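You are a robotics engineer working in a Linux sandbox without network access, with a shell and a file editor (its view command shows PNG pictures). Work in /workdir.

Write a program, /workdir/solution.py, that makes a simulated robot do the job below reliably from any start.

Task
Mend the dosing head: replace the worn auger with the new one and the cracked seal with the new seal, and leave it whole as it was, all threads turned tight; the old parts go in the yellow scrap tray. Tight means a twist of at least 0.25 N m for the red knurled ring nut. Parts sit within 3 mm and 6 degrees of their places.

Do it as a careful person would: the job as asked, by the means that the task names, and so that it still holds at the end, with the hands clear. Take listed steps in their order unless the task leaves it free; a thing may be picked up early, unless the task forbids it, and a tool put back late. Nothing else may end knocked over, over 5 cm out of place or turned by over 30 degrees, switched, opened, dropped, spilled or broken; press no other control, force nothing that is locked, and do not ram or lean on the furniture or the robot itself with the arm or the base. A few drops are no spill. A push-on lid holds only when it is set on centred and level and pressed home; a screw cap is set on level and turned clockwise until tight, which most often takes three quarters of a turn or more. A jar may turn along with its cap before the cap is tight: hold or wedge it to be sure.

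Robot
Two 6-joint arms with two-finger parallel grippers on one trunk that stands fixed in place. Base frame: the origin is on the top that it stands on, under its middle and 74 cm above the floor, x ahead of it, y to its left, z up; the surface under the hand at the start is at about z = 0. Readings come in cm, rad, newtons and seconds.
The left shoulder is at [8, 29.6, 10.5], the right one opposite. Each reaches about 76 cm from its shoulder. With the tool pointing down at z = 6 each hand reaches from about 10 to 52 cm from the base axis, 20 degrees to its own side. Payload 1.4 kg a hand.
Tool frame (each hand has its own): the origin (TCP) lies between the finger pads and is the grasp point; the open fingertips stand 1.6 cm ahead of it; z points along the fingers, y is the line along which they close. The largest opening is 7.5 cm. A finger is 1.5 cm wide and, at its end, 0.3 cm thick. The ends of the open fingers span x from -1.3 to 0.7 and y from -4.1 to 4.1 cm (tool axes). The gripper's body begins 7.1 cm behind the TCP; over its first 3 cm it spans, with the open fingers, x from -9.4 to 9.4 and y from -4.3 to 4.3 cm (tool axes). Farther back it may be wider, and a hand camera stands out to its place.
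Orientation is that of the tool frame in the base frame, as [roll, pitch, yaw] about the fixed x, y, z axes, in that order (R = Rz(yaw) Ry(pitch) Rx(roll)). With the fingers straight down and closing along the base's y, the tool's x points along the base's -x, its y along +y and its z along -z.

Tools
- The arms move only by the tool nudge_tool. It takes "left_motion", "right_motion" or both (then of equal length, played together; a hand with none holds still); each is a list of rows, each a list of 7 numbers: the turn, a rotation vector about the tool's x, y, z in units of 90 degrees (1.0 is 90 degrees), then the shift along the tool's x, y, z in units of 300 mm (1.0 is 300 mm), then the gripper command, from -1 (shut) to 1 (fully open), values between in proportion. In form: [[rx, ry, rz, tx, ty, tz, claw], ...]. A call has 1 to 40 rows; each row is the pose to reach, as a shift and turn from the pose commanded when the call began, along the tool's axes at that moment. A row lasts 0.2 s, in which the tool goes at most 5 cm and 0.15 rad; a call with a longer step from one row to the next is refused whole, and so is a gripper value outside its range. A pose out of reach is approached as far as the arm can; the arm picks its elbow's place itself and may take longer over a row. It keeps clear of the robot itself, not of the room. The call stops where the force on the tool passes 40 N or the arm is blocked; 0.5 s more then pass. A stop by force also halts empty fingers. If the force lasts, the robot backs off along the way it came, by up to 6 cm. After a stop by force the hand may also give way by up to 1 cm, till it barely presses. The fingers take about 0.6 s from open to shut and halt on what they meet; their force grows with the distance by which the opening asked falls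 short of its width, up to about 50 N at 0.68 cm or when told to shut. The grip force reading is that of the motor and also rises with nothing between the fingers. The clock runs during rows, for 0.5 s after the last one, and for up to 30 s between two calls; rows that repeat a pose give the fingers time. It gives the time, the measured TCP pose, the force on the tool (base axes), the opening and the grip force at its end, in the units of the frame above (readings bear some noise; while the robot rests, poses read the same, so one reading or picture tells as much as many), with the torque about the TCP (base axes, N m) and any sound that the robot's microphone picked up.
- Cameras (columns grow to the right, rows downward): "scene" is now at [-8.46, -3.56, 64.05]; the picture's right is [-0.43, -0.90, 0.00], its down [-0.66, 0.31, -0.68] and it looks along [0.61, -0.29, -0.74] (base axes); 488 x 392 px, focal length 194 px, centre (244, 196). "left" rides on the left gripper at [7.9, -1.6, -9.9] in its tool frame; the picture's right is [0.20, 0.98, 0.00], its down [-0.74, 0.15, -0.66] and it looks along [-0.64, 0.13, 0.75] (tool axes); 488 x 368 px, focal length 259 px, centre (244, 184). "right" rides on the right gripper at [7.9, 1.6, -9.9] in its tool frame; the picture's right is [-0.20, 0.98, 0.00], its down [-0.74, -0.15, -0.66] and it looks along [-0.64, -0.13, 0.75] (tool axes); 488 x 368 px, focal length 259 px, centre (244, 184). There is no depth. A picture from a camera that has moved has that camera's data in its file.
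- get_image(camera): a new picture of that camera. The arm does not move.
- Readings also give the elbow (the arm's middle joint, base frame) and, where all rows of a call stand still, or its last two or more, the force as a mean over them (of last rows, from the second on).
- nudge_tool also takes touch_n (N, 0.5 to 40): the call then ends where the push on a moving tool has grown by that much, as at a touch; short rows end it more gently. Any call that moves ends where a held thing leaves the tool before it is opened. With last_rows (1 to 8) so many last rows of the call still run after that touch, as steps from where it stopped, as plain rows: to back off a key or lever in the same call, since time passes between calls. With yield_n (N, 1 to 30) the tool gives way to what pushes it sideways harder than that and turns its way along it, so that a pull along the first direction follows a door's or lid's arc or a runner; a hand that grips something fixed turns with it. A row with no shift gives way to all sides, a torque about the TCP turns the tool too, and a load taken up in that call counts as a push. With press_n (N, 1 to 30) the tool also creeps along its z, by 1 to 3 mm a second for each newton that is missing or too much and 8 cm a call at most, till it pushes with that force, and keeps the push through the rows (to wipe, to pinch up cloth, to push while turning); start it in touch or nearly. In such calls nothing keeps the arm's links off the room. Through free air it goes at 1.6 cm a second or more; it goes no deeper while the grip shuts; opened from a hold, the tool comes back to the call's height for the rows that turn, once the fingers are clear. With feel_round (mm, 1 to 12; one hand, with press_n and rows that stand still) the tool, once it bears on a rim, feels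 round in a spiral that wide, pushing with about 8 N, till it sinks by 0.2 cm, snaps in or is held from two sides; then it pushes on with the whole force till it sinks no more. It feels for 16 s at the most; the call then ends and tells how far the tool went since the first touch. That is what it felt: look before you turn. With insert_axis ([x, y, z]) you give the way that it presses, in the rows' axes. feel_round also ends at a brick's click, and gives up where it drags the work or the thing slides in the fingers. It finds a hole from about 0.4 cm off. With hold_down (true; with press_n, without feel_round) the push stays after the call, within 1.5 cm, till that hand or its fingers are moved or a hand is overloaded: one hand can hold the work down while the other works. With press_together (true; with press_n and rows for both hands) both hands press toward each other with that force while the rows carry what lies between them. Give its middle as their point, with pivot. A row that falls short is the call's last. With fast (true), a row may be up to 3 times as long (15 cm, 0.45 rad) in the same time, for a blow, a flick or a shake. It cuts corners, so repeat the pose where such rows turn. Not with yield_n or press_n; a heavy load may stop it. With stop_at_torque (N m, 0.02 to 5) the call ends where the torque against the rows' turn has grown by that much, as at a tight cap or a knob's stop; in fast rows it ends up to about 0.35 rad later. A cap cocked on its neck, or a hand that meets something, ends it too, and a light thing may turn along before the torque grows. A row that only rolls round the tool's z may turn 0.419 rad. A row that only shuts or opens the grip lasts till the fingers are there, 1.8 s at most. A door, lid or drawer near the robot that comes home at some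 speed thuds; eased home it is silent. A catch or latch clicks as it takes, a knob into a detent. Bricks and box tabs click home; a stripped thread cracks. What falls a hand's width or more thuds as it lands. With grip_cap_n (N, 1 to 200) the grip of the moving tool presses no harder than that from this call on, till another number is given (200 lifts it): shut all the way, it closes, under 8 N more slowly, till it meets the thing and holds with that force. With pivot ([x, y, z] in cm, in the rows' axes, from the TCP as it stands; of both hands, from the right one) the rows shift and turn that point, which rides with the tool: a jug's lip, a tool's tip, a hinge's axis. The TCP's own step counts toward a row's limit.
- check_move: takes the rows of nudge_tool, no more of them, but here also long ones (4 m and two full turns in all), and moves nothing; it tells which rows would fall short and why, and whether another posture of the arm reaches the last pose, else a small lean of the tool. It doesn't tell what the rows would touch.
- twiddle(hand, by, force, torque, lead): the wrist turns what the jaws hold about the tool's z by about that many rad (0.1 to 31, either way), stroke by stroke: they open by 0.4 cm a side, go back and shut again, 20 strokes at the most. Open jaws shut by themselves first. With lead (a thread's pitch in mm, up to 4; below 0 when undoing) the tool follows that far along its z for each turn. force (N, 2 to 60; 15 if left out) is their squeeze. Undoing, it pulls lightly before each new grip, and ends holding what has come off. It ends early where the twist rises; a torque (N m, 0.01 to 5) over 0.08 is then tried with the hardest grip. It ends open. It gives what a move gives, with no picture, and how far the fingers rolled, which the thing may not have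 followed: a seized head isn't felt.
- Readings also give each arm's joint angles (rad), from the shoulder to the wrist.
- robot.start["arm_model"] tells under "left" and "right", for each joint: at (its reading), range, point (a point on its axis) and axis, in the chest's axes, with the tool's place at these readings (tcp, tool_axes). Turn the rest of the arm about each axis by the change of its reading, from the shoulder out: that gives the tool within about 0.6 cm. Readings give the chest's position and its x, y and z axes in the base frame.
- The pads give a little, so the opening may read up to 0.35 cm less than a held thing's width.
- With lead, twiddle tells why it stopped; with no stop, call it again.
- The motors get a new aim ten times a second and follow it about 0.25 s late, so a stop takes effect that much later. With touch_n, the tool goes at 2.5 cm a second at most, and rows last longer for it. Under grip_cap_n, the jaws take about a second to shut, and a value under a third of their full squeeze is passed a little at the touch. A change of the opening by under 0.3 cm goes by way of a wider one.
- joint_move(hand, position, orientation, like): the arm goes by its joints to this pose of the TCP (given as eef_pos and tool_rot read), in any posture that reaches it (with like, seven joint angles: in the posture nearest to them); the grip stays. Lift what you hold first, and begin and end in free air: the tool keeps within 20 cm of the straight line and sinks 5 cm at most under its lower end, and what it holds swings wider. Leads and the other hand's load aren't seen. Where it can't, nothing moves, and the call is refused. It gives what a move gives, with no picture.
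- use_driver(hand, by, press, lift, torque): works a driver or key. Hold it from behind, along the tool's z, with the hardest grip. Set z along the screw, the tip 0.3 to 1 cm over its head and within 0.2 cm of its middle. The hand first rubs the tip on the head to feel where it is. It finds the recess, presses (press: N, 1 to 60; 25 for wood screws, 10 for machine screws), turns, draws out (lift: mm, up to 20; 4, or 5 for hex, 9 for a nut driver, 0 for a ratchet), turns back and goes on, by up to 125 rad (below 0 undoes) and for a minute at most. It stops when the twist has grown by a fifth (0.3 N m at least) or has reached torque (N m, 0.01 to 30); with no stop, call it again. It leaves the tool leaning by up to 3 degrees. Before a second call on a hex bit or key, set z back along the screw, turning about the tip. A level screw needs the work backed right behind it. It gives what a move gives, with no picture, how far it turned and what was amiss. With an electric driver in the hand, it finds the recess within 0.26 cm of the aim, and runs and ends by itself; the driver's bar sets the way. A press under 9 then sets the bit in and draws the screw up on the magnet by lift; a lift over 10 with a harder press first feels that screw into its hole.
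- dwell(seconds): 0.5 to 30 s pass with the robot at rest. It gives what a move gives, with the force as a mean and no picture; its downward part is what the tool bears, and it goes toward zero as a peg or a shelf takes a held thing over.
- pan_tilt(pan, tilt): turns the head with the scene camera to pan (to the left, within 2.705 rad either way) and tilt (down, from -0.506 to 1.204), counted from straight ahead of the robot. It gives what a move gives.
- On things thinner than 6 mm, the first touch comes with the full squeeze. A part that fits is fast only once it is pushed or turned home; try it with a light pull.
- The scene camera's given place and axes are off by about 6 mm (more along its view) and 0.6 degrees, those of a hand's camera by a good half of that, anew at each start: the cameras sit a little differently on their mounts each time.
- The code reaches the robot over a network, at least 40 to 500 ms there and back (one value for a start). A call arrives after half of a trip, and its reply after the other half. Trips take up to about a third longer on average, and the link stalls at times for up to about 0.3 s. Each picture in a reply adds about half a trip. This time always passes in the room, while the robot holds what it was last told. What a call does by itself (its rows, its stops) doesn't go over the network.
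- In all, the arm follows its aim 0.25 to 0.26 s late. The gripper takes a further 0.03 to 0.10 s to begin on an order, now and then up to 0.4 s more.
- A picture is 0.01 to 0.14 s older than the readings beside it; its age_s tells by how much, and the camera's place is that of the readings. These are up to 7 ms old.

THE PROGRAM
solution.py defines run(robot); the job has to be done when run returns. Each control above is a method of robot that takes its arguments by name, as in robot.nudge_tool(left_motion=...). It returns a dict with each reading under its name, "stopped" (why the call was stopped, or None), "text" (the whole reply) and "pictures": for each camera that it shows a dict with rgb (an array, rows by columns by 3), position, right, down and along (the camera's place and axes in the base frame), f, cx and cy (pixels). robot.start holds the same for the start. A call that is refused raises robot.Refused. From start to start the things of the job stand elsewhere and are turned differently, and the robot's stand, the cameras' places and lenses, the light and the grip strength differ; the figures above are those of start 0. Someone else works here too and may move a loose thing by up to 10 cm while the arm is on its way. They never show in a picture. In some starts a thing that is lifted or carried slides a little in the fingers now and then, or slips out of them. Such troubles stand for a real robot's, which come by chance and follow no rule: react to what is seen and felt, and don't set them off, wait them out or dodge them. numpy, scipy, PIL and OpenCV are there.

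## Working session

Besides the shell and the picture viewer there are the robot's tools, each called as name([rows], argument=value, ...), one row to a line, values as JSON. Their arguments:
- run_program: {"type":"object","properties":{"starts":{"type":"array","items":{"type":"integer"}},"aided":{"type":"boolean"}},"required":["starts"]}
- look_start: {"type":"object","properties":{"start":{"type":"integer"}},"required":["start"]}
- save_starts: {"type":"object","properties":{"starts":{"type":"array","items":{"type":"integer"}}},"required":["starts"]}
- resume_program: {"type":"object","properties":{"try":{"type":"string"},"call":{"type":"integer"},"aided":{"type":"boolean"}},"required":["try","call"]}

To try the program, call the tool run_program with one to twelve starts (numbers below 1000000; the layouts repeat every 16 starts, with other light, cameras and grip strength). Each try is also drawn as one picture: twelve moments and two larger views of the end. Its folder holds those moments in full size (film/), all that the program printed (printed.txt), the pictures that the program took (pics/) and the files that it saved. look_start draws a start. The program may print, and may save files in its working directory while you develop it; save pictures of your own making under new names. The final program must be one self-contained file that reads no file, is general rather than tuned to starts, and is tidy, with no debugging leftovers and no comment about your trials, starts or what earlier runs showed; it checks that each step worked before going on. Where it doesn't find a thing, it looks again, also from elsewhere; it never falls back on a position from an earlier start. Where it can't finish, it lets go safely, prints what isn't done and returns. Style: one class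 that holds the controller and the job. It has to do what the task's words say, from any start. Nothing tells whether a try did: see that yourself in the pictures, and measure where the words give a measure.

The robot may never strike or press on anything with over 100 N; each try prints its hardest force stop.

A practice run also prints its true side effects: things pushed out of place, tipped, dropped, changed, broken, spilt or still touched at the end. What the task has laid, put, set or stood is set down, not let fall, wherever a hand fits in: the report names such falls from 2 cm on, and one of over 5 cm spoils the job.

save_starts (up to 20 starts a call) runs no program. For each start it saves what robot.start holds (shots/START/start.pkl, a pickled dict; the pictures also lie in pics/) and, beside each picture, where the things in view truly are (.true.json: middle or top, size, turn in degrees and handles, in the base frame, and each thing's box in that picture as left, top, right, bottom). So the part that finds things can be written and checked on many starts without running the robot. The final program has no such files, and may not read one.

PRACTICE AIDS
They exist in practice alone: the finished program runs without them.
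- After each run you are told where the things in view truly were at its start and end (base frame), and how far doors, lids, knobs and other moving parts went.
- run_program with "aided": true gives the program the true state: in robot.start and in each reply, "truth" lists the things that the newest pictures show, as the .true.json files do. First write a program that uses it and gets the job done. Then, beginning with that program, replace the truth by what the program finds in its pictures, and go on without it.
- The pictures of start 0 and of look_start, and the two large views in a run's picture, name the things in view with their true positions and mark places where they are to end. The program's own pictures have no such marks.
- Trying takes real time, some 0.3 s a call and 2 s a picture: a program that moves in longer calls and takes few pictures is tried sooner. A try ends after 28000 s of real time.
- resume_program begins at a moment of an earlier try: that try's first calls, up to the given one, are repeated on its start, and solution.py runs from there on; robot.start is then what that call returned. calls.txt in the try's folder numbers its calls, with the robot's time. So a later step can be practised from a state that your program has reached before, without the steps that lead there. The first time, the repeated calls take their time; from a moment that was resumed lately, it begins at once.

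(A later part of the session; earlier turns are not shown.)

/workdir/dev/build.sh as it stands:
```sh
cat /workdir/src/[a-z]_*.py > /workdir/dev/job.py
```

```bash
cd /workdir; cat src/b_pic.py src/d_see.py
```

```text
# ---------------------------------------------------------------- pictures

def camera_pose(picture):
    pose = frame(picture["position"])
    axes = np.array([picture["right"], picture["down"], picture["along"]]).T
    pose[:3, :3] = Rotation.from_matrix(axes).as_matrix()
    return pose


def project(view, points):
    seen = put(inverse(view.pose), points)
    return view.centre + view.focal * seen[..., :2] / np.maximum(seen[..., 2:], 0.01)


def on_level(view, pixels, height):
    """Where the lines of sight through these pixels meet the level plane at that height."""
    flat = (np.asarray(pixels, float) - view.centre) / view.focal
    rays = np.concatenate([flat, np.ones_like(flat[..., :1])], -1) @ view.pose[:3, :3].T
    eye = view.pose[:3, 3]
    return eye + rays * (height - eye[2]) / np.minimum(rays[..., 2:], -1e-3)


def sample(image, pixels):
    """The image's values at a rows by columns array of pixel places, 0 outside it."""
    pixels = np.clip(pixels - 0.5, -9, 9999).astype(np.float32)
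    return cv2.remap(image.astype(np.float32), pixels[..., 0], pixels[..., 1], cv2.INTER_LINEAR)


def tints(rgb):
    """How much redder and bluer than green each pixel is, whatever its brightness."""
    level = np.log(cv2.GaussianBlur(rgb, (0, 0), 0.7) + 6)
    return level[..., 0] - level[..., 1], level[..., 2] - level[..., 1]


def colours(red, blue):
    """Masks of the materials, from tints counted from the table's own."""
    return {
        "table": (abs(red) < 0.1) & (abs(blue) < 0.16),
        "plate": (blue > 0.25) & (blue - red > 0.3),
        "blue": (blue > 0.64) & (red < -0.2),
        "red": (red > 0.65) & (blue > -0.2 - 0.6 * (red - 0.65)),
        "yellow": (blue < -0.45) & (red > 0.1) & (red < 0.7),
        "tan": (blue < -0.17) & (blue > -0.6) & (red > 0.2) & (red < 0.55),
        "rust": (blue < -0.2) & (red > 0.5) & (red < 1.1),
        "steel": (red > 0.09) & (red < 0.48) & (blue > -0.15) & (blue < 0.42),
    }


def silhouette(view, bodies, pose, fine=1):
    """A mask of these convex bodies, with so many points to a pixel each way."""
    mask = np.zeros(np.array(view.rgb.shape[:2]) * fine, np.uint8)
    for corners in bodies:
        pixels = np.clip(project(view, put(pose, corners)), -3000, 3000) * fine - 0.5
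        cv2.fillConvexPoly(mask, cv2.convexHull(np.int32(pixels * 16)), 1, shift=4)
    return mask


def outline(view, bodies, pose, spacing=2.0):
    """Points (in the part's frame) and outward normals along the outline of convex bodies."""
    points, normals = [], []
    for corners in bodies:
        pixels = np.clip(project(view, put(pose, corners)), -3000, 3000)
        first = cv2.convexHull(pixels.astype(np.float32), returnPoints=False)[:, 0]
        second = np.roll(first, -1)
        sides = pixels[second] - pixels[first]
        lengths = norm(sides) + 1e-9
        places = np.arange(spacing / 2, lengths.sum(), spacing)
        side = np.searchsorted(lengths.cumsum(), places)
        rest = ((lengths.cumsum()[side] - places) / lengths[side])[:, None]
        points.append(corners[first[side]] * rest + corners[second[side]] * (1 - rest))
        normals.append(sides[side, ::-1] * [1, -1] / lengths[side, None])
    points, normals = np.vstack(points), np.vstack(normals)
    if len(bodies) > 1 and len(points):
        beyond = project(view, put(pose, points))[:, None] + normals[:, None] * [[0.8], [2.5]]
        outer = sample(silhouette(view, bodies, pose, 3), beyond * 3).max(1) < 0.5
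        points, normals = points[outer], normals[outer]
    return points, normals


def edges_near(view, inside, outside, pixels, normals, reach):
    """Along each normal, the place where the inside mask gives way to the outside mask."""
    steps = np.arange(-reach - 4, reach + 4.01, 0.5)
    lines = pixels[:, None] + normals[:, None] * steps[None, :, None]
    inner, outer, rgb = sample(inside, lines), sample(outside, lines), sample(view.rgb, lines)
    score = np.stack([inner[:, k - 6:k - 2].mean(1) * outer[:, k + 3:k + 7].mean(1)
                      - 0.15 * abs(inner[:, k] - 0.5) - 0.01 * abs(steps[k])
                      for k in range(8, len(steps) - 8)], 1)
    best = score.argmax(1) + 8
    ramp = rgb[np.arange(len(best))[:, None], best[:, None] + np.arange(-6, 7)]
    beyond = ramp[:, -2:].mean(1, keepdims=True)
    contrast = ramp[:, :2].mean(1, keepdims=True) - beyond
    share = ((ramp - beyond) * contrast).sum(2) / ((contrast ** 2).sum(2) + 1e-6)
    offset = steps[best] + (np.clip(share[:, 2:-2], -0.2, 1.2).sum(1) - 4.5) * 0.5
    return pixels + normals * offset[:, None], score.max(1) > 0.55


def fit(view, shapes, start, freedom, reaches=(6, 3, 2, 2)):
    """Move a part from its start pose till its outline lies on the picture's edges.

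    shapes lists (convex bodies, mask inside, mask outside). The columns of freedom are the
    shifts and turns that the part may take, each as large as the doubt about it.
    """
    amounts = np.zeros(freedom.shape[1])
    pose = start
    for reach in reaches:
        matches, count = [], 0
        for bodies, inside, outside in shapes:
            points, normals = outline(view, bodies, pose)
            if len(points) == 0:
                return SimpleNamespace(pose=start, points=0, share=0.0)
            pixels = project(view, put(pose, points))
            edges, found = edges_near(view, inside, outside, pixels, normals, reach)
            matches.append((points[found], normals[found], edges[found]))
            count += len(points)
        points, normals, edges = (np.vstack(column) for column in zip(*matches))
        for _ in range(4):
            world = put(pose, points)
            miss = ((project(view, world) - edges) * normals).sum(1)
            seen = put(inverse(view.pose), world)
            slope = np.c_[normals, -(normals * seen[:, :2]).sum(1) / seen[:, 2]]
            slope = (slope * view.focal / seen[:, 2:]) @ view.pose[:3, :3].T
            slope = np.c_[slope, np.cross(world - pose[:3, 3], slope)] @ freedom
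            weighted = slope.T / (1 + (miss / max(0.5, reach / 4)) ** 2)
            certainty = weighted @ slope + np.eye(len(amounts))
            amounts = amounts - np.linalg.solve(certainty, weighted @ miss + amounts)
            pose = moved(start, *np.split(freedom @ amounts, 2))
    good = int((abs(miss) < 0.8).sum())
    doubt = freedom @ np.linalg.solve(certainty, freedom.T)
    return SimpleNamespace(pose=pose, points=good, share=good / count, doubt=doubt)


def freedoms(shift, turn=(0, 0, 0), axes=np.eye(3)):
    """The freedom for fit(), from doubts along and about these axes."""
    return np.kron(np.eye(2), axes) @ np.diag(np.r_[np.ones(3) * shift, np.ones(3) * turn])


def likeness(view, colour, middles, axes):
    """How much the picture looks like an auger, for each of these middles and axes."""
    across = np.cross(axes, middles - view.pose[:3, 3])
    across /= norm(across)[:, None]

    def values(image, marks):
        along = axes[:, None] * (marks[:, :1] - AUGER_LENGTH / 2)
        pixels = project(view, middles[:, None] + along + across[:, None] * marks[:, 1:])
        return sample(cv2.blur(np.float32(image), (3, 3)), pixels)

    core = values(view.masks[colour] & view.open, AUGER_CORE).mean(1)
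    rim = values(view.ground | ~view.open, AUGER_RIM).mean(1)
    light = values(view.light, AUGER_FLIGHTS).reshape(len(middles), -1, 3)
    ripple = np.median(abs(np.diff(light, axis=1)).mean(2), 1)
    return core ** 2 * rim * np.minimum(1, ripple / 0.07)


def fit_auger(view, colour, start, freedom):
    """The likeness and the pose of the auger that suits a picture best; freedom as in fit()."""
    middle, amounts = start @ frame(Z * AUGER_LENGTH / 2), np.zeros(freedom.shape[1])
    for step in (1.2, 0.6, 0.4, 0.25, 0.25):
        trials = amounts + step * lattice(*[range(-2, 3)] * len(amounts))
        shifts, turns = np.split(trials @ freedom.T, 2, axis=1)
        scores = likeness(view, colour, middle[:3, 3] + shifts,
                          Rotation.from_rotvec(turns).apply(middle[:3, 2].copy()))
        amounts = np.average(trials, 0, np.exp(100 * scores - norm(trials) ** 2 / 2))
    return scores.max(), moved(middle, *np.split(freedom @ amounts, 2)) @ frame(-Z * AUGER_LENGTH / 2)


def lying(middle, heading):
    """The pose of an auger that lies with its tip toward the heading."""
    return frame(middle, heading * Z) @ frame(-X * AUGER_LENGTH / 2, Y * np.pi / 2)


def fingertip(views, guess):
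    """The pixel of the fingertip near the guess; it is the same in all these views."""
    half, fine = 30, 6
    u, v = guess.astype(int)
    patch = np.median([view.rgb[v - half:v + half, u - half:u + half].max(2) for view in views], 0)
    limit = np.percentile(patch, [4, 60]).mean()
    dark = cv2.resize(patch, None, fx=fine, fy=fine, interpolation=cv2.INTER_CUBIC) < limit
    labels = cv2.connectedComponents(dark.astype(np.uint8))[1]
    rows, columns = np.nonzero(labels == np.bincount(labels[-1], minlength=2)[1:].argmax() + 1)
    end = rows < rows.min() + 2 * fine
    return np.array([u - half + (columns[end].mean() + 0.5) / fine, v - half + rows.min() / fine])


    # ------------------------------------------------------------ sight

    def look(self, camera="right"):
        picture = self.robot.get_image(camera=camera)["pictures"][camera]
        view = SimpleNamespace(rgb=picture["rgb"].astype(np.float32), focal=picture["f"],
                               centre=np.array([picture["cx"], picture["cy"]]),
                               pose=camera_pose(picture), camera=camera, gap=self.gap)
        if camera == "right":
            self.note_pose(view.pose @ inverse(self.given_mount))
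            view.reading = self.joints - self.zero
            view.pose = self.pose @ self.mount
        self.classify(view)
        self.views.append(view)
        return view

    def classify(self, view):
        """Add to a view the masks of the materials, of the ground and of what the hand leaves open."""
        camera, (red, blue) = view.camera, tints(view.rgb)
        if camera not in self.table_tint:
            green = (red < -0.08) & (blue < -0.05) & (red + blue < -0.25)
            self.table_tint[camera] = np.median(red[green]), np.median(blue[green])
        view.masks = colours(red - self.table_tint[camera][0], blue - self.table_tint[camera][1])
        view.ground = view.masks["table"].copy()
        if self.head is not None:
            on_plate = silhouette(view, [box(7.9, 6.4, 0, 0.8)], self.head) > 0
            view.ground |= on_plate & (red < self.table_tint[camera][0] + 0.05)
        view.bare = cv2.erode(np.uint8(view.ground), np.ones((5, 5)))
        view.light = np.log(view.rgb.mean(2) + 6)
        view.open = np.ones(red.shape, bool)
        if camera == "right":
            gripper = [finger(-1, view.gap), finger(1, view.gap), box(2, 9, -9, -7.1)]
            hidden = silhouette(view, gripper, view.pose @ inverse(self.mount))
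            view.open = cv2.dilate(hidden, np.ones((3, 3))) == 0

    def match(self, view, inside, outside, level, core, rim, headings):
        """How well each place on a level shows a shape of one mask within a rim of another.

        core and rim are masks over a pattern's own coordinates. Returns the places, and at each
        the best score and its heading.
        """
        places = CELLS + self.base + Z * level
        pixels = project(view, places)
        inner, outer = sample(inside, pixels), sample(outside, pixels)
        x, y = np.meshgrid(*[np.arange(-10, 10.01, CELL)] * 2)
        scores = []
        for heading in headings:
            along, across = x * np.cos(heading) + y * np.sin(heading), y * np.cos(heading) - x * np.sin(heading)
            kernels = [np.float32(shape(along, across)) for shape in (core, rim)]
            scores.append(np.prod([cv2.filter2D(image, -1, kernel / kernel.sum())
                                   for image, kernel in zip((inner, outer), kernels)], 0))
        return places, np.max(scores, 0), np.asarray(headings)[np.argmax(scores, 0)]

    def find_head(self):
        """Find the head's blue plate with the scene camera, moving the arm if it is in the way."""
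        def within(x, y):
            return lambda along, across: (abs(along) < x) & (abs(across) < y)

        for heading in (None, -30 * DEG, 60 * DEG):
            if heading is not None:
                self.travel(hand(self.base + 24 * toward(heading) + Z * 22, heading, 20 * DEG))
            view = self.look("scene")
            places, scores, headings = self.match(
                view, view.masks["plate"], view.masks["table"], 0.8,
                lambda *at: within(7.4, 5.9)(*at) & ~within(4.6, 3.9)(*at),
                lambda *at: within(9, 7.5)(*at) & ~within(7.8, 6.3)(*at), np.arange(0, 180, 5) * DEG)
            best = np.unravel_index(scores.argmax(), scores.shape)
            if scores[best] > 0.25:
                self.head = frame(places[best] * [1, 1, 0], headings[best] * Z)
                self.posts["head"] = self.head[:3, 3], 3.2, TUBE_FOOT + TUBE_LENGTH
                return
        raise Setback("the dosing head was not found")

    def sight_head(self, view, rough):
        """Fit the closed head in a picture, allowing for an arm that is not yet calibrated."""
        start, masks = self.head, view.masks
        if rough:
            nut = project(view, put(start, Z * (NUT_FOOT + NUT_HEIGHT / 2)))
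            _, _, sizes, middles = cv2.connectedComponentsWithStats(np.uint8(masks["red"]))
            blob = np.argmin(norm(middles - nut)[1:] + 1000 * (sizes[1:, 4] < 900)) + 1
            start = moved(start, np.subtract(*on_level(view, [middles[blob], nut], NUT_FOOT + 2)))
        shapes = [([PLATE], masks["plate"], masks["table"]),
                  ([NUT + Z * NUT_FOOT], masks["red"], ~masks["red"] & (view.rgb.max(2) > 60))]
        return fit(view, shapes, start, freedoms(2.0, 0.1), (16, 10, 6, 3, 2, 2))

    def calibrate(self):
        """Find the joints' zeros, the hand camera's true mount and the head's place."""
        sightings, first_guess = [], self.head
        for offset, lean, distance, height in SURVEY:
            heading = self.heading(self.head[:3, 3]) + offset * DEG
            place = self.head[:3, 3] - distance * toward(heading) + Z * height
            joints = self.raised(hand(place, heading, lean * DEG), height)
            if joints is None:
                continue
            self.travel(self.forward(joints))
            view = self.look()
            seen = self.sight_head(view, rough=not sightings)
            if seen.points > 110:
                doubt = 0.5 * seen.doubt + np.diag([0.08] * 3 + [0.003] * 3) ** 2
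                sightings.append((view, inverse(view.pose) @ seen.pose,
                                  np.linalg.inv(np.linalg.cholesky(doubt))))
                self.adjust(sightings, first_guess)
        if len(sightings) < 4:
            raise Setback("the hand camera did not get enough good views of the head")
        for view in self.views:
            self.classify(view)
        motor = lattice((-0.7, 0, 0.7), (7, 8, 9), [2.5])
        sides = [self.head, self.head @ frame(turn=np.pi * Z)]
        self.head = min(sides, key=lambda head: sum(
            sample(view.bare, project(view, put(head, motor))[None]).sum() for view in self.views))

    def adjust(self, sightings, first_guess):
        """Fit the zeros, the mount and the head to the sightings and to the fingertips' pixels."""
        doubts = np.r_[0.01, 0.02, 0.02, 0.03, 0.03, 0.06, [0.4] * 3, [0.007] * 3, 1.0, 1.0, 0.1]
        views = [view for view, _, _ in sightings]
        tips = np.array([[0.75, side * (self.gap / 2 + 0.155), 1.58] for side in (-1, 1)])
        eye = SimpleNamespace(pose=self.mount, focal=views[0].focal, centre=views[0].centre)
        tip_pixels = [fingertip(views, guess) for guess in project(eye, tips)] if len(views) > 3 else None

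        def model(amounts):
            zero, shift, turn, place, heading = np.split(amounts * doubts, [6, 9, 12, 14])
            return (zero, moved(self.given_mount, shift, turn),
                    moved(first_guess, np.r_[place, 0], heading * Z))

        def misses(amounts):
            zero, eye.pose, head = model(amounts)
            parts = [weights @ between(head, self.forward(view.reading + zero) @ eye.pose @ seen)
                     for view, seen, weights in sightings]
            if tip_pixels is not None:
                parts.append((project(eye, tips) - tip_pixels).ravel() / 0.6)
            return np.concatenate(parts + [amounts])

        zero, self.mount, self.head = model(
            least_squares(misses, np.zeros(len(doubts)), loss="soft_l1", f_scale=2.5).x)
        self.joints = self.joints - self.zero + zero
        self.pose, self.zero = self.forward(self.joints), zero
        self.posts["head"] = self.head[:3, 3], *self.posts["head"][1:]
        for view in self.views:
            if view.camera == "right":
                view.pose = self.forward(view.reading + zero) @ self.mount
```

```bash
cd /workdir; cat src/e_find.py; cat dev/dv.py dev/show.py dev/ed.py
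```

```text
    # ------------------------------------------------------------ room on the table

    def fixed_height(self, points, margin=0.0):
        """The height of the head's plate, block or motor at each point, 0 beside them."""
        x, y, _ = np.moveaxis(put(inverse(self.head), points), -1, 0)
        return np.max([top * ((x > x0 - margin) & (x < x1 + margin) & (y > y0 - margin) & (y < y1 + margin))
                       for x0, x1, y0, y1, top in FIXED], 0)

    def blocked(self, points):
        """Which points may lie in something: no picture shows bare ground behind or under them."""
        column = points[..., None, :] * [[1, 1, share] for share in (0, 0.3, 0.6, 1)]
        flat = column.reshape(len(points), -1, 3)
        bare = np.max([sample(view.bare, project(view, flat)) for view in self.views[-14:]], 0)
        fixed = self.fixed_height(points, 0.3)
        taken = np.where(fixed > 1, False, bare.reshape(column.shape[:-1]).max(-1) < 0.9)
        taken |= points[..., 2] < self.fixed_height(points) + 0.3 * (fixed > 1) * fixed
        for place, radius, height in self.posts.values():
            taken |= (norm((points - place)[..., :2]) < radius) & (points[..., 2] < height)
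        return taken

    def roomiest(self, choices, gap):
        """Of (cost, tool poses) pairs, the cheapest that is in reach and leaves room for the hand."""
        points = hand_points(gap + 0.4)
        points = np.array([np.vstack([put(pose, points) for pose in poses]) for _, poses in choices])
        crowding = (self.blocked(points) * np.interp(points[..., 2], [3, 12], [1, 0.05])).sum(1)
        for index in np.argsort(crowding + [cost for cost, _ in choices]):
            poses = choices[index][1]
            if all(self.posture(moved(pose, Z * up)) is not None for pose in poses for up in (3, 0)):
                return poses[0]
        raise Setback("there is no grip within reach")

    def free_spots(self, off_head):
        """Places within easy reach that have bare table round them, the best first."""
        places = (CELLS + self.base)[::2, ::2]
        bare = ~self.blocked(places + Z * 0.3) & (self.fixed_height(places) == 0)
        room = cv2.distanceTransform(np.uint8(bare), cv2.DIST_L2, 5)[::3, ::3] * 2 * CELL
        places = places[::3, ::3]
        reach, off = norm(places - self.base), norm(places - self.head[:3, 3])
        good = (reach > 23) & (reach < 42) & (off > off_head) & (room > 3.5)
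        if not good.any():
            raise Setback("there is no free place on the table")
        return places[good][np.argsort((0.05 * (reach + off) - np.minimum(room, 7))[good])]

    def find_tray(self):
        """The middle of the scrap tray's floor, and the heading of its long sides."""
        view = self.look("scene")
        places = CELLS + self.base + Z * 2.5
        yellow = np.uint8(sample(view.masks["yellow"], project(view, places)) > 0.5)
        patches = cv2.findContours(cv2.dilate(yellow, np.ones((3, 3))), cv2.RETR_EXTERNAL, cv2.CHAIN_APPROX_SIMPLE)[0]
        for middle, sides, angle in map(cv2.minAreaRect, patches):
            if 11 < min(sides) * CELL < 18 and 14 < max(sides) * CELL < 22:
                place = places[round(middle[1]), round(middle[0])] * [1, 1, 0] + Z * TRAY_FLOOR
                return place, (angle + 90 * (sides[1] > sides[0])) * DEG
        raise Setback("the scrap tray is not in view")

    # ------------------------------------------------------------ finding the parts

    def look_at(self, place, offset=0.0, distance=9.0):
        """Point the fingers at a place from some way off and take a picture."""
        for lean in np.array([0, 10, -10, 20, -20, 30, 40, 50, 60]) * DEG:
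            pose = hand(place, self.heading(place) + offset, lean) @ frame(-distance * Z)
            if self.posture(pose) is not None and self.is_clear(put(pose, hand_points(self.gap))):
                self.travel(pose)
                return self.look()
        if distance > 20:
            raise Setback("a place cannot be looked at")
        return self.look_at(place, offset, distance + 4)

    def sight(self, view, part, start, shift=0.4, turn=0.02):
        """Fit a part in a picture near its start pose. Returns its pose, or None."""
        if part.marks is AUGER:
            middle, heading = put(start, Z * AUGER_LENGTH / 2), bearing(start[:3, 2])
            score, pose = max((fit_auger(view, part.colour, lying(middle, heading + flip),
                                         freedoms((0.5, 0.5, 0.3), 0.12)[:, [0, 1, 2, 5]]) for flip in (0, np.pi)),
                              key=lambda seen: seen[0])
            return pose if score > 0.5 else None
        mask = view.masks[part.colour] & view.open
        shapes = [([part.marks], mask, ~mask & view.open)]
        seen = fit(view, shapes, start, freedoms(shift, np.multiply(turn, [1, 1, 0]), start[:3, :3]),
                   (12, 6, 3, 2, 2))
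        return seen.pose if seen.points > 25 and seen.share > 0.3 else None

    def spots(self, view, part):
        """The poses that the patches of a part's colour and size in a picture suggest."""
        if part.marks is AUGER:
            return self.auger_spots(view, part)
        count, labels, boxes, middles = cv2.connectedComponentsWithStats(
            np.uint8(view.masks[part.colour] & view.open))
        poses = []
        for label in np.nonzero(boxes[1:, 4] > 25)[0] + 1:
            middle = part.marks[:, 2].mean()
            place = on_level(view, middles[label], middle)
            for _ in range(2):
                place = on_level(view, middles[label], middle + self.fixed_height(place))
            pose = frame(place - Z * middle)
            patch = np.uint8(labels == label)
            round_it = (cv2.dilate(patch, np.ones((13, 13))) > cv2.dilate(patch, np.ones((7, 7)))) & view.open
            size = boxes[label, 4] / (silhouette(view, [part.marks], pose).sum() + 1)
            if (0.25 < size < 1.4 and 12 < norm(place - self.base) < 64
                    and view.ground[round_it].sum() > 0.3 * round_it.sum()):
                poses.append(pose)
        return poses

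    def auger_spots(self, view, part):
        places = (CELLS + self.base)[::2, ::2]
        places = places + Z * (AUGER_RADIUS + self.fixed_height(places))[..., None]
        pixels = project(view, places)
        places = places[(sample(view.masks[part.colour] & view.open, pixels) > 0.5) & (places[..., 2] < 2)
                        & (sample(cv2.blur(np.float32(view.ground), (31, 31)), pixels) > 0.2)]
        if len(places) == 0:
            return []
        headings = np.arange(0, 360, 12) * DEG
        scores = np.array([likeness(view, part.colour, places, np.tile(toward(heading), (len(places), 1)))
                           for heading in headings])
        heading, place = np.unravel_index(scores.argmax(), scores.shape)
        pose = self.sight(view, part, lying(places[place], headings[heading]))
        return [] if pose is None else [pose]

    def inspect(self, part, guess):
        """Look closely where a part may be. Returns whether it was found there or near by."""
        view = self.look_at(put(guess, part.marks.mean(0)))
        for start in [guess] + self.spots(view, part):
            pose = self.sight(view, part, start, (0.6, 0.6, 0.2))
            if pose is not None:
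                part.pose = pose
                return True
        return False

    def locate(self, part):
        """Find a part: where it was last, where the pictures suggest, then all over the table."""
        tried = []

        def found_at(guesses):
            for guess in guesses:
                if all(norm((guess - other)[:2, 3]) > 3 for other in tried):
                    tried.append(guess)
                    if self.inspect(part, guess):
                        return True
            return False

        known = [] if part.pose is None else [part.pose]
        if found_at(known) or any(found_at(self.spots(view, part)) for view in self.views[:-15:-1]):
            return
        for reach, heading, offset in SEARCH:
            view = self.look_at(self.base + reach * toward(heading * DEG), offset * DEG, 17)
            if found_at(self.spots(view, part)):
                return
        part.pose = None
        raise Setback(f"the {part.name} was not found")
"""Development harness: logging, truth and checkpoints around the real class."""
import pickle, sys, time, glob, os
from job import *
import job
np.set_printoptions(precision=2, suppress=True, linewidth=250)
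class Spy:
    def __init__(s, robot):
        s._r=robot; s.start=robot.start; s.n=0; s.truth={}; s.Refused=robot.Refused; s.last=None; s.t=0; s.log=open('moves.txt','w')
    def __getattr__(s, name):
        f=getattr(s._r,name)
        def call(**kw):
            r=f(**kw); s.n+=1; s.t=r.get('time_s',s.t)
            if name=='get_image': s.truth={t['name']:t for t in r.get('truth',[]) if 'centre' in t}; s.last=r
            else: print(s.n,name,'%.0fs'%s.t,r.get('right_eef_pos'),r.get('right_tool_rot'),'F',r.get('right_mean force',r.get('right_wrist_force')),'T',r.get('right_torque'),'gap',r.get('right_finger_gap'),r.get('right_finger_force'),r.get('stopped') or '',*[f'{k}:{v}' for k,v in r.items() if 'sound' in k or 'reach' in k],file=s.log,flush=True)
            return r
        return call
def fmt(x):
    if isinstance(x,np.ndarray) and x.shape==(4,4): return "<%.2f %.2f %.2f|z %.2f %.2f %.2f|x@%.0f>"%(*x[:3,3],*x[:3,2],np.degrees(bearing(x[:3,0])))
    if isinstance(x,SimpleNamespace): return '{'+' '.join(f'{k}={fmt(v)}' for k,v in vars(x).items() if k in('pose','points','share','name','score'))+'}'
    if isinstance(x,(float,np.floating)): return f'{x:.2f}'
    if isinstance(x,(tuple,list)): return '('+', '.join(fmt(v) for v in x[:6])+')'
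    return str(x)[:90]
class Dev(Mender):
    TRACE=()
    def __init__(s, robot, state=None):
        s.f=open('dev.txt','w'); spy=Spy(robot)
        if state:
            s.__dict__.update(pickle.load(open(state,'rb'))); spy.n=s.calls; s.robot=spy
        else: super().__init__(spy)
        for name in s.TRACE: s.trace(name)
    def trace(s,name):
        f=getattr(s,name)
        def g(*a,**k):
            r=f(*a,**k); s.say(name,*[getattr(x,'name',None) or fmt(x) for x in a if not hasattr(x,'rgb') and not isinstance(x,list)],'->',fmt(r)); return r
        setattr(s,name,g)
    def say(s,*a): print(s.robot.n,f'{s.robot.t:.0f}s',*a,file=s.f,flush=True)
    def state(s,views=12):
        d={k:v for k,v in s.__dict__.items() if k not in('robot','f') and not callable(v)}; d['calls']=s.robot.n; d['views']=s.views[-views:] if views else []; return d
    def save(s,tag):
        pickle.dump(s.state(),open(f'state_{tag}.pkl','wb')); s.say('SAVED',tag)
    def look(s,camera='right'):
        v=super().look(camera); v.n=s.robot.n; v.truth=s.robot.truth
        d=s.state(0); d['view']=SimpleNamespace(**{k:x for k,x in vars(v).items() if k not in('masks','rgb','open','ground','bare')},rgb=np.uint8(v.rgb)); d['camera']=camera
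        pickle.dump(d,open(f'view{s.robot.n:03d}.pkl','wb')); return v
    def play(s,aims,**o):
        r=super().play(aims,**o)
        if not r: s.say('STOP',s.pose[:3,3],s.force,(s.reply['stopped'] or 'out of reach')[:110])
        for k,v in s.reply.items():
            if 'sound' in k or 'heard' in k: s.say('SOUND',k,v)
        return r
    def where(s,*a): s.say(*a,fmt(s.pose),'F',s.force,'T',s.reply['right_torque'],'gap',s.gap)
    def true(s,*names):
        for k,t in s.robot.truth.items():
            if any(n in k for n in names): s.say('    T',k,t['centre'],t['yaw'],t['tilt'])
def loadview(path):
    d=pickle.load(open(path,'rb')); m=Mender.__new__(Mender); m.__dict__.update(d); v=d['view']; v.rgb=np.float32(v.rgb)
    v.camera=d['camera']; m.classify(v)
    m.views=[v]
    return m,v
def draw(v,items,sc=3,crop=None):
    im=cv2.resize(np.uint8(255*(v.rgb[...,::-1]/255)**0.75),None,fx=sc,fy=sc,interpolation=cv2.INTER_CUBIC)
    for bodies,pose,col in items:
        P,_=outline(v,bodies,pose,1.5)
        for u,w in project(v,put(pose,P)):
            if abs(u)<2000 and abs(w)<2000: cv2.circle(im,(int(u*sc),int(w*sc)),0 if sc<4 else 1,col,-1)
    if crop is not None:
        u,w=(project(v,crop[0])*sc).astype(int); h=int(crop[1]*sc); im=cv2.copyMakeBorder(im,h*3,h*3,h*3,h*3,0)[max(0,w+2*h):max(0,w+2*h)+2*h,max(0,u+2*h):max(0,u+2*h)+2*h]
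        if im.shape[:2]!=(2*h,2*h): im=np.zeros((2*h,2*h,3),np.uint8)
    im=im[::-1,::-1].copy() if v.camera=='right' else im
    cv2.putText(im,str(getattr(v,'n','')),(4,16),0,0.55,(0,255,255),1); return im
def sheet(ims,cols,name='z'):
    ims=list(ims)
    while len(ims)%cols: ims.append(ims[0]*0)
    cv2.imwrite(f'/workdir/pics/{name}.png',np.vstack([np.hstack(ims[i:i+cols]) for i in range(0,len(ims),cols)]))
import sys
from dv import *
# show.py run cols scale sel(comma list of view numbers or a:b of index)
d=sys.argv[1]; fs=sorted(glob.glob(f'/workdir/runs/{d}/view*.pkl')); a=sys.argv[4]
fs=eval('fs['+a+']') if ':' in a else [f'/workdir/runs/{d}/view{int(i):03d}.pkl' for i in a.split(',')]
ims=[]
for f in fs:
    m,v=loadview(f); it=[]
    if m.held: it.append(([m.held.marks],m.pose@m.held.in_hand,(0,255,255)))
    im=draw(v,it,2)[:736]; sc=float(sys.argv[3])/2
    if len(sys.argv)>5:
        k=np.uint8(v.masks[sys.argv[5]]&v.open); k=cv2.resize(k,None,fx=2,fy=2,interpolation=0)[:736]; k=k[::-1,::-1] if v.camera=='right' else k
        cv2.drawContours(im,cv2.findContours(np.ascontiguousarray(k),cv2.RETR_LIST,1)[0],-1,(255,0,255),1)
    im=cv2.resize(im,None,fx=sc,fy=sc,interpolation=cv2.INTER_AREA); cv2.putText(im,str(v.n),(4,36),0,0.6,(0,255,255),1); ims.append(im)
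sheet(ims,int(sys.argv[2]))
def sub(p,*pairs):
    s=open('/workdir/src/'+p).read()
    for a,b in zip(pairs[::2],pairs[1::2]):
        assert s.count(a)==1,(p,a,s.count(a)); s=s.replace(a,b)
    open('/workdir/src/'+p,'w').write(s)
def cut(p,a,b,new):
    s=open('/workdir/src/'+p).read(); i=s.index(a); j=s.index(b,i) if b else len(s); open('/workdir/src/'+p,'w').write(s[:i]+new+s[j:])
```

```bash
cd /workdir/runs; ls -d 033*; cd 033_start34; sed -n 1,60p dev.txt | cut -c1-220; grep -nE '^(7[0-9]|8[0-9]|10[5-9]|11[0-5]) ' moves.txt | cut -c1-260
```

```text
033_start33
033_start34
033_start35
033_start37
033_start38
033_start39
15 27s head <33.03 -20.33 0.00|z 0.00 0.00 1.00|x@-45>
15 27s SAVED 1
19 36s sight_plate -> <32.90 -20.37 0.17|z 0.00 0.00 1.00|x@-45>
52 96s STOP [ 26.14 -22.93  18.45] [-2.5 -1.2 -1.2] out of reach
52 96s SETBACK the arm was stopped on its way: None ['pick_tube', 'close_on', 'travel']
58 104s sight_plate -> <32.86 -20.34 0.19|z 0.00 0.00 1.00|x@-45>
87 157s SETBACK the fingers did not get hold of the ring nut ['pick_tube', 'unscrew', 'grip_nut']
93 165s sight_plate -> <32.86 -20.42 0.19|z 0.00 0.00 1.00|x@-45>
114 201s STOP [ 33.7  -22.35   8.2 ] [2.2 0.5 0.4] out of reach
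117 206s SETBACK the fingers did not get hold of the ring nut ['pick_tube', 'unscrew', 'grip_nut']
123 213s sight_plate -> <32.90 -20.41 0.20|z 0.00 0.00 1.00|x@-45>
159 280s grip <33.46 -20.36 12.71|z 0.48 0.17 -0.86|x@-161> F [1.22 0.87 1.51] T [-0.06, 0.02, 0.0] gap 2.64
162 285s hold <4.30 -0.00 7.23|z -0.50 0.00 -0.86|x@-112> -> <4.45 -0.00 7.23|z -0.50 -0.00 -0.86|x@-112>
165 295s let go <24.89 -45.24 6.00|z 0.40 -0.32 -0.86|x@141> F [-0.5  2.3  6. ] T [0.08, 0.15, -0.03] gap 2.63
168 298s     T dosing tube [25.4, -44.8, 3.6] -71.0 0
168 298s SAVED 2
172 308s grip <33.32 -20.31 11.68|z 0.72 0.25 -0.64|x@-160> F [-0.07  0.11  1.99] T [0.02, 0.05, -0.02] gap 1.81
178 318s let go <20.07 -2.28 4.19|z -0.12 -0.13 -0.98|x@-135> F [1.1 2.2 5.1] T [-0.18, 0.09, -0.04] gap 1.81
181 321s     T worn auger [18.9, -4.0, 1.4] -48.0 90
181 321s SAVED 3
184 326s roomiest 5.60 -> <33.07 -20.55 7.98|z 0.00 0.00 -1.00|x@-161>
188 332s grip <33.02 -20.35 8.41|z 0.01 0.00 -1.00|x@-161> F [1.12 0.48 3.45] T [-0.02, 0.0, -0.03] gap 4.06
190 334s hold <0.23 0.00 1.96|z -0.00 -0.00 -1.00|x@-116> -> <0.25 0.00 1.96|z -0.00 0.00 -1.00|x@-116>
192 340s let go <39.84 -34.44 2.39|z 0.01 0.01 -1.00|x@172> F [ 2.4 -1.2  9.6] T [-0.19, 0.03, 0.01] gap 4.06
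195 343s     T brass backing ring [40.5, -34.4, 0.4] -72.0 0
195 343s SAVED 4
198 347s roomiest 5.62 -> <32.99 -20.34 7.35|z 0.00 0.00 -1.00|x@-145>
203 356s grip <32.97 -20.36 7.39|z 0.00 -0.00 -1.00|x@-146> F [-0.09 -0.01  2.9 ] T [0.04, 0.01, -0.05] gap 4.11
205 357s hold <0.10 0.00 1.80|z 0.01 0.00 -1.00|x@-101> -> <0.10 -0.00 1.80|z 0.01 0.00 -1.00|x@-101>
209 363s let go <22.41 -7.50 2.73|z 0.00 0.00 -1.00|x@-135> F [0.8 0.2 6.1] T [0.03, 0.06, -0.01] gap 4.11
212 366s     T cracked seal [23.3, -7.8, 0.8] -34.0 0
212 366s SAVED 5
215 373s roomiest 5.63 -> <34.02 -41.03 1.73|z 0.00 -0.00 -1.00|x@159>
219 380s grip <33.99 -41.02 1.89|z 0.01 -0.01 -1.00|x@159> F [ 0.5 -1.8  6.3] T [0.11, -0.04, -0.01] gap 4.07
221 382s hold <0.31 0.00 1.60|z -0.00 0.00 -1.00|x@159> -> <0.13 -0.02 1.60|z -0.00 -0.00 -1.00|x@159>
223 386s hold <0.13 -0.02 1.60|z -0.00 -0.00 -1.00|x@159> -> <0.13 -0.01 1.59|z -0.00 0.00 -1.00|x@159>
223 386s sight_plate -> <32.88 -20.36 0.28|z 0.00 0.00 1.00|x@-45>
227 392s     T new seal [33.5, -20.1, 8.2] 106.0 1
228 394s bear [-0.2   0.02  7.96] -> [ 0.01 -0.07  7.38] off 0 F [1.16 0.02 1.04]
232 399s     T new seal [33.6, -20.3, 8.1] 106.0 1
233 401s bear [-0.1  -0.12  7.91] -> [ 0.09 -0.02  7.34] off -0 F [-0.83 -0.76  1.73]
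237 406s     T new seal [33.5, -20.0, 8.2] 107.0 1
238 408s bear [-0.2   0.11  8.  ] -> [-0.13  0.13  7.33] off 0 F [ 0.16 -0.45  1.86]
242 413s     T new seal [33.5, -20.4, 8.1] 106.0 1
243 415s bear [-0.25 -0.23  7.89] -> [-0.18 -0.33  7.55] off 1 F [2.   1.33 3.18]
246 418s     T new seal [33.8, -20.0, 8.2] 106.0 1
247 420s bear [0.16 0.18 7.98] -> [0.18 0.13 7.44] off 0 F [0.63 0.24 5.57]
251 425s     T new seal [33.3, -20.1, 8.3] 106.0 1
252 427s bear [-0.45  0.07  8.05] -> [-0.53 -0.02  7.49] off 1 F [0.41 0.06 5.33]
256 432s     T new seal [33.8, -20.5, 8.1] 106.0 1
257 434s bear [ 0.12 -0.31  7.94] -> [-0.   -0.38  7.47] off 1 F [0.38 0.71 5.03]
262 442s     T new seal [33.4, -19.8, 8.1] 107.0 2
263 444s bear [-0.25  0.34  7.86] -> [0.  0.2 7.5] off 0 F [2.14 1.29 3.43]
268 451s     T new seal [33.2, -20.4, 8.2] 106.0 1
269 453s bear [-0.47 -0.23  7.96] -> [-0.41 -0.33  7.55] off 0 F [1.85 0.25 4.44]
273 458s     T new seal [33.9, -20.1, 8.1] 106.0 1
274 460s bear [0.24 0.03 7.86] -> [ 0.38 -0.12  7.46] off 1 F [0.41 0.14 3.65]
275 461s SETBACK the new seal would not go over the spigot ['mount_ring']
277 463s hold <0.13 -0.01 1.59|z -0.00 0.00 -1.00|x@159> -> <0.13 -0.02 1.59|z 0.00 0.00 -1.00|x@159>
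279 465s hold <0.13 -0.02 1.59|z 0.00 0.00 -1.00|x@159> -> <0.14 -0.02 1.58|z 0.00 0.00 -1.00|x@159>
60:70 nudge_tool 125s [33.32, -20.06, 7.75] [3.141, -0.019, 1.709] F [0.9, 0.1, 3.1] T [0.01, -0.04, 0.04] gap 7.5 0.1 
61:71 nudge_tool 126s [33.5, -20.01, 7.75] [3.136, -0.021, 1.686] F [0.6, 1.1, 2.0] T [-0.04, 0.11, -0.04] gap 5.75 12.9 
62:72 nudge_tool 129s [33.68, -19.66, 7.74] [-3.103, 0.023, -0.935] F [0.1, 1.7, 2.1] T [0.01, -0.08, -0.04] gap 5.74 30.4 
63:73 nudge_tool 130s [33.6, -19.75, 7.67] [-3.112, 0.021, -0.913] F [1.2, 1.3, -0.6] T [0.0, -0.01, 0.02] gap 7.49 0.2 
64:74 nudge_tool 133s [33.09, -20.14, 7.74] [-3.14, -0.021, 1.707] F [1.8, 0.0, 1.9] T [0.0, 0.0, 0.05] gap 7.49 0.1 
65:75 nudge_tool 134s [33.46, -20.08, 7.77] [3.129, -0.023, 1.683] F [2.5, 0.2, 1.1] T [-0.04, 0.05, 0.0] gap 5.65 29.6 
66:76 nudge_tool 137s [33.62, -19.68, 7.77] [-3.098, 0.026, -0.932] F [2.1, 2.3, 2.2] T [-0.01, 0.03, -0.01] gap 5.68 31.3 
67:77 nudge_tool 138s [33.55, -19.83, 7.71] [-3.108, 0.017, -0.912] F [2.2, 0.7, 0.2] T [0.05, -0.02, 0.05] gap 7.47 0.1 
68:78 nudge_tool 141s [33.08, -20.12, 7.72] [3.137, -0.023, 1.707] F [0.9, 0.7, 2.0] T [-0.04, -0.04, 0.0] gap 7.47 0.4 
69:79 nudge_tool 142s [33.43, -20.14, 7.83] [3.117, -0.024, 1.682] F [2.3, 0.9, 2.2] T [-0.09, -0.09, 0.01] gap 5.72 25.9 
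70:80 nudge_tool 145s [34.4, -16.54, 7.78] [-3.079, 0.18, -1.628] F [-3.2, 0.1, -0.4] T [0.03, 0.06, 0.02] gap 2.36 0.3 stopped in row 11 (right hand): the held thing left the tool; the commanded pose is now the measured one
71:81 nudge_tool 146s [34.48, -16.86, 7.86] [-3.079, 0.167, -1.742] F [-2.07, -0.62, -1.03] T [0.01, -0.04, 0.07] gap 7.49 0.0 
72:82 nudge_tool 148s [39.9, -20.92, 8.83] [2.854, 0.073, 1.759] F [8.6, -13.7, 5.3] T [0.14, 0.11, 0.73] gap 7.45 0.0 
73:83 nudge_tool 150s [39.13, -21.7, 8.12] [2.895, 0.084, 1.665] F [0.5, 0.9, 1.9] T [0.03, -0.06, 0.06] gap 3.83 0.2 
74:84 nudge_tool 151s [40.31, -22.13, 8.59] [2.847, 0.087, 1.564] F [2.6, -2.2, 2.4] T [0.14, 0.09, 0.11] gap 7.47 0.0 
75:85 nudge_tool 153s [38.85, -22.07, 8.09] [-3.007, 0.225, -2.924] F [-2.2, -1.0, -1.0] T [0.05, -0.02, -0.01] gap 7.49 0.0 
76:86 nudge_tool 155s [38.18, -22.41, 11.14] [-3.002, 0.197, -3.012] F [0.6, 0.5, -0.2] T [0.05, -0.01, 0.05] gap 7.49 0.1 
77:87 nudge_tool 157s [25.99, -21.84, 11.42] [-3.137, -0.002, -2.878] F [2.2, 0.9, 1.2] T [-0.03, -0.06, -0.03] gap 7.49 0.0 
78:88 nudge_tool 158s [25.79, -21.38, 11.43] [-3.133, -0.004, -2.99] F [-0.3, -1.1, 0.6] T [0.05, -0.04, 0.01] gap 7.49 0.1 
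79:89 nudge_tool 160s [25.5, -20.77, 14.68] [-3.126, -0.023, -3.109] F [-2.3, -1.1, -1.6] T [0.02, -0.02, 0.01] gap 7.49 0.1 
94:105 nudge_tool 186s [33.48, -20.25, 8.08] [-3.119, 0.025, 1.593] F [2.0, 1.7, 1.2] T [-0.01, 0.0, 0.05] gap 5.8 17.3 
95:106 nudge_tool 188s [36.51, -19.53, 8.37] [-3.114, 0.129, -2.892] F [0.7, -0.8, 0.5] T [0.02, -0.02, 0.0] gap 3.08 0.8 stopped in row 7 (right hand): the held thing left the tool; the commanded pose is now the measured one
96:107 nudge_tool 189s [36.37, -19.69, 8.36] [-3.114, 0.126, -3.077] F [0.86, -0.04, 0.27] T [0.04, 0.0, 0.03] gap 7.5 0.0 
97:108 nudge_tool 191s [34.59, -20.97, 7.85] [3.101, 0.082, 1.711] F [0.0, -2.7, 1.9] T [0.06, -0.05, 0.17] gap 7.51 2.0 
98:109 nudge_tool 192s [33.35, -21.22, 7.77] [-3.119, 0.096, 1.559] F [-0.5, -1.4, 2.5] T [0.03, -0.11, 0.15] gap 5.37 14.5 
99:110 nudge_tool 194s [36.93, -19.33, 8.06] [-3.045, 0.122, -2.646] F [0.4, 1.8, -1.0] T [-0.03, 0.01, -0.06] gap 1.33 0.1 stopped in row 8 (right hand): the held thing left the tool; the commanded pose is now the measured one
100:111 nudge_tool 196s [36.61, -19.33, 8.01] [-3.072, 0.131, -2.925] F [-0.11, 0.18, -0.21] T [0.04, -0.01, 0.05] gap 7.49 0.0 
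101:112 nudge_tool 197s [35.3, -21.89, 8.04] [3.07, 0.161, 1.717] F [0.9, -7.7, 6.2] T [0.27, 0.18, 0.31] gap 7.5 1.4 
102:113 nudge_tool 199s [33.1, -22.37, 7.99] [3.135, 0.192, 1.484] F [-1.4, -4.9, 1.2] T [0.12, 0.2, 0.1] gap 3.82 4.6 
103:114 nudge_tool 201s [34.04, -21.81, 8.0] [3.1, 0.157, 1.34] F [2.2, 0.5, 0.4] T [-0.01, 0.02, 0.04] gap 7.51 0.0  right hand out of reach, approached as far as the arm can:row 2 (row 2: joint 6 at its end (1 is at the shoulder); short by 0.4 cm and 0.052 r
104:115 nudge_tool 203s [34.48, -20.63, 8.09] [-3.028, 0.024, -2.893] F [-1.1, 2.3, -0.3] T [-0.02, 0.01, -0.11] gap 7.51 0.0 
```

```bash
cd /workdir/runs; for s in 33 35 37 38 39; do echo == $s; grep -E 'SETBACK|SAVED|STOP|SOUND' 033_start$s/dev.txt | cut -c1-230; done
```

```text
== 33
15 32s SAVED 1
65 144s SAVED 2
78 172s SAVED 3
93 202s SAVED 4
109 231s SAVED 5
116 248s SETBACK the fingers did not get hold of the new seal ['pick_ring', 'close_on']
119 253s STOP [ 58.26 -19.56   3.78] [-2.2 -0.2  0.8] stopped in row 3 (right hand): the arm was blocked (hand on something outside); the commanded pose is now the 
126 272s SETBACK the new seal could not be lifted (the hand fell short) ['pick_ring', 'lift', 'must']
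179 368s SETBACK the new seal would not go over the spigot ['mount_ring']
234 465s SETBACK the new seal would not go over the spigot ['mount_ring']
== 35
15 26s SAVED 1
64 117s SAVED 2
77 139s SAVED 3
92 162s SAVED 4
109 186s SAVED 5
137 232s SAVED 6
170 283s SAVED 7
206 351s SAVED 8
227 390s SETBACK a place cannot be looked at ['pick_tube', 'locate', 'look_at', 'look_at']
250 432s SETBACK a place cannot be looked at ['pick_tube', 'locate', 'look_at', 'look_at']
273 473s SETBACK a place cannot be looked at ['pick_tube', 'locate', 'look_at', 'look_at']
296 515s SETBACK a place cannot be looked at ['pick_tube', 'locate', 'look_at', 'look_at']
== 37
15 28s SAVED 1
65 128s SAVED 2
78 152s SAVED 3
92 175s SAVED 4
109 201s SAVED 5
172 303s SETBACK the new seal would not go over the spigot ['mount_ring']
185 319s SAVED 6
212 363s SAVED 7
276 490s SAVED 8
293 522s SAVED 9
340 612s SAVED 10
== 38
15 27s SAVED 1
53 100s STOP [ 27.98 -22.58  18.42] [-1.4 -1.1 -2.5] out of reach
53 100s SETBACK the arm was stopped on its way: None ['pick_tube', 'close_on', 'travel']
93 173s STOP [ 27.82 -22.42  18.37] [-0.3  0.5 -2.1] out of reach
93 173s SETBACK the arm was stopped on its way: None ['pick_tube', 'close_on', 'travel']
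132 242s STOP [ 27.95 -22.66  18.47] [-1.2  0.1 -2.4] out of reach
132 242s SETBACK the arm was stopped on its way: None ['pick_tube', 'close_on', 'travel']
161 295s SETBACK the fingers did not get hold of the ring nut ['pick_tube', 'unscrew', 'grip_nut']
== 39
15 27s SAVED 1
66 126s SAVED 2
79 149s SAVED 3
95 175s SAVED 4
112 200s SAVED 5
134 236s SAVED 6
158 271s SAVED 7
215 376s SETBACK the new auger would not go home ['seat_auger', 'push_home']
355 609s SETBACK the new auger would not go into the socket ['seat_auger']
384 669s SAVED 8
404 706s SAVED 9
450 790s SAVED 10
```

```bash
cd /workdir/runs; grep -nE '^(20[0-9]|21[0-9]) ' 033_start35/dev.txt | cut -c1-200; ls 033_start35/view2[01]*; grep -E 'SETBACK' 033_start34/dev.txt | cut -c1-120; ls 033_start34/view3* | xargs -n1 basename | tr '\n' ' '
```

```text
63:200 342s bear [-0.12 -0.01  7.33] -> [ 0.06 -0.15  7.13] off 33 F [-0.8  1.9 -1.2]
64:201 344s bear [ 0.06 -0.15  7.13] -> [ 0.14 -0.16  5.97] off 35 F [-0.5  2.   1.5]
65:201 344s let go <33.83 -20.88 10.95|z 0.51 0.69 -0.50|x@-127> F [-0.5  2.   1.5] T [-0.05, -0.01, 0.02] gap 1.8
66:204 347s     T new auger [33.6, -20.2, 9.5] -136.0 0
67:206 351s SAVED 8
033_start35/view204.pkl
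033_start35/view206.pkl
033_start35/view209.pkl
033_start35/view211.pkl
033_start35/view213.pkl
033_start35/view215.pkl
033_start35/view217.pkl
033_start35/view219.pkl
52 96s SETBACK the arm was stopped on its way: None ['pick_tube', 'close_on', 'travel']
87 157s SETBACK the fingers did not get hold of the ring nut ['pick_tube', 'unscrew', 'grip_nut']
117 206s SETBACK the fingers did not get hold of the ring nut ['pick_tube', 'unscrew', 'grip_nut']
275 461s SETBACK the new seal would not go over the spigot ['mount_ring']
335 549s SETBACK the new seal would not go over the spigot ['mount_ring']
354 574s SETBACK the brass ring is no longer where it was ['pick_ring', 'close_on']
388 633s SETBACK the hand met something on its way down (the hand fell short) ['pick_auger', 'close_on', 'descend', 'mus
555 919s SETBACK the tube was not found ['pick_tube', 'locate']
580 965s SETBACK the tube was not found ['pick_tube', 'locate']
624 1046s SETBACK the fingers did not get hold of the ring nut ['grip_nut']
view300.pkl view305.pkl view310.pkl view316.pkl view322.pkl view328.pkl view333.pkl view337.pkl view339.pkl view343.pkl view348.pkl view349.pkl view352.pkl view354.pkl view359.pkl view361.pkl view365.pkl view367.pkl view370.pkl view375.pkl view376.pkl view379.pkl view381.pkl view383.pkl view385.pkl view387.pkl view393.pkl view395.pkl view399.pkl 
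```

```bash
cd /workdir/dev; sh build.sh; python show.py 033_start35 3 1.0 204,206,209,211,213,215 red; awk '$1>=530 && $1<=630' ../runs/033_start34/dev.txt | cut -c1-200
```

```text
530 871s     T new auger [33.6, -20.2, 9.5] 135.0 0
532 875s SAVED 8
555 919s SETBACK the tube was not found ['pick_tube', 'locate']
580 965s SETBACK the tube was not found ['pick_tube', 'locate']
589 980s grip <24.58 -44.93 6.05|z 0.39 -0.31 -0.87|x@141> F [-0.6   0.71  2.82] T [-0.02, 0.1, -0.06] gap 2.63
592 983s hold <4.08 -0.00 7.21|z -0.48 0.00 -0.88|x@137> -> <4.16 -0.08 7.21|z -0.48 -0.00 -0.88|x@137>
596 993s     T dosing tube [33.6, -19.9, 17.0] -12.0 2
597 998s let go <33.20 -20.31 12.86|z 0.45 0.16 -0.88|x@-161> F [0.1 0.5 1.1] T [-0.03, 0.1, -0.01] gap 2.63
600 1000s     T dosing tube [33.6, -20.1, 10.4] -12.0 0
600 1000s SAVED 9
604 1007s sight_plate -> <32.86 -20.31 0.18|z 0.00 0.00 1.00|x@-45>
611 1021s roll 2.89 of 3.70 z 7.93 T [-0.21, 0.16, -0.04] 5.66 stopped in row 9 (right hand): the torque grew by the amount asked; the commanded pose is 
612 1021s     T red knurled ring nut [33.6, -20.2, 6.6] 54.0 0
615 1026s grip <32.47 -20.49 8.05|z -0.01 0.00 -1.00|x@-157> F [-2.3 -1.   0.3] T [-0.18, -0.14, -0.07] gap 5.69
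616 1034s roll 0.66 of 0.70 z 8.02 T [0.32, -0.26, 0.07] 5.69 
617 1034s     T red knurled ring nut [33.6, -20.2, 6.6] 22.0 0
624 1046s SETBACK the fingers did not get hold of the ring nut ['grip_nut']
630 1053s sight_plate -> <32.87 -20.31 0.18|z 0.00 0.00 1.00|x@-45>
```

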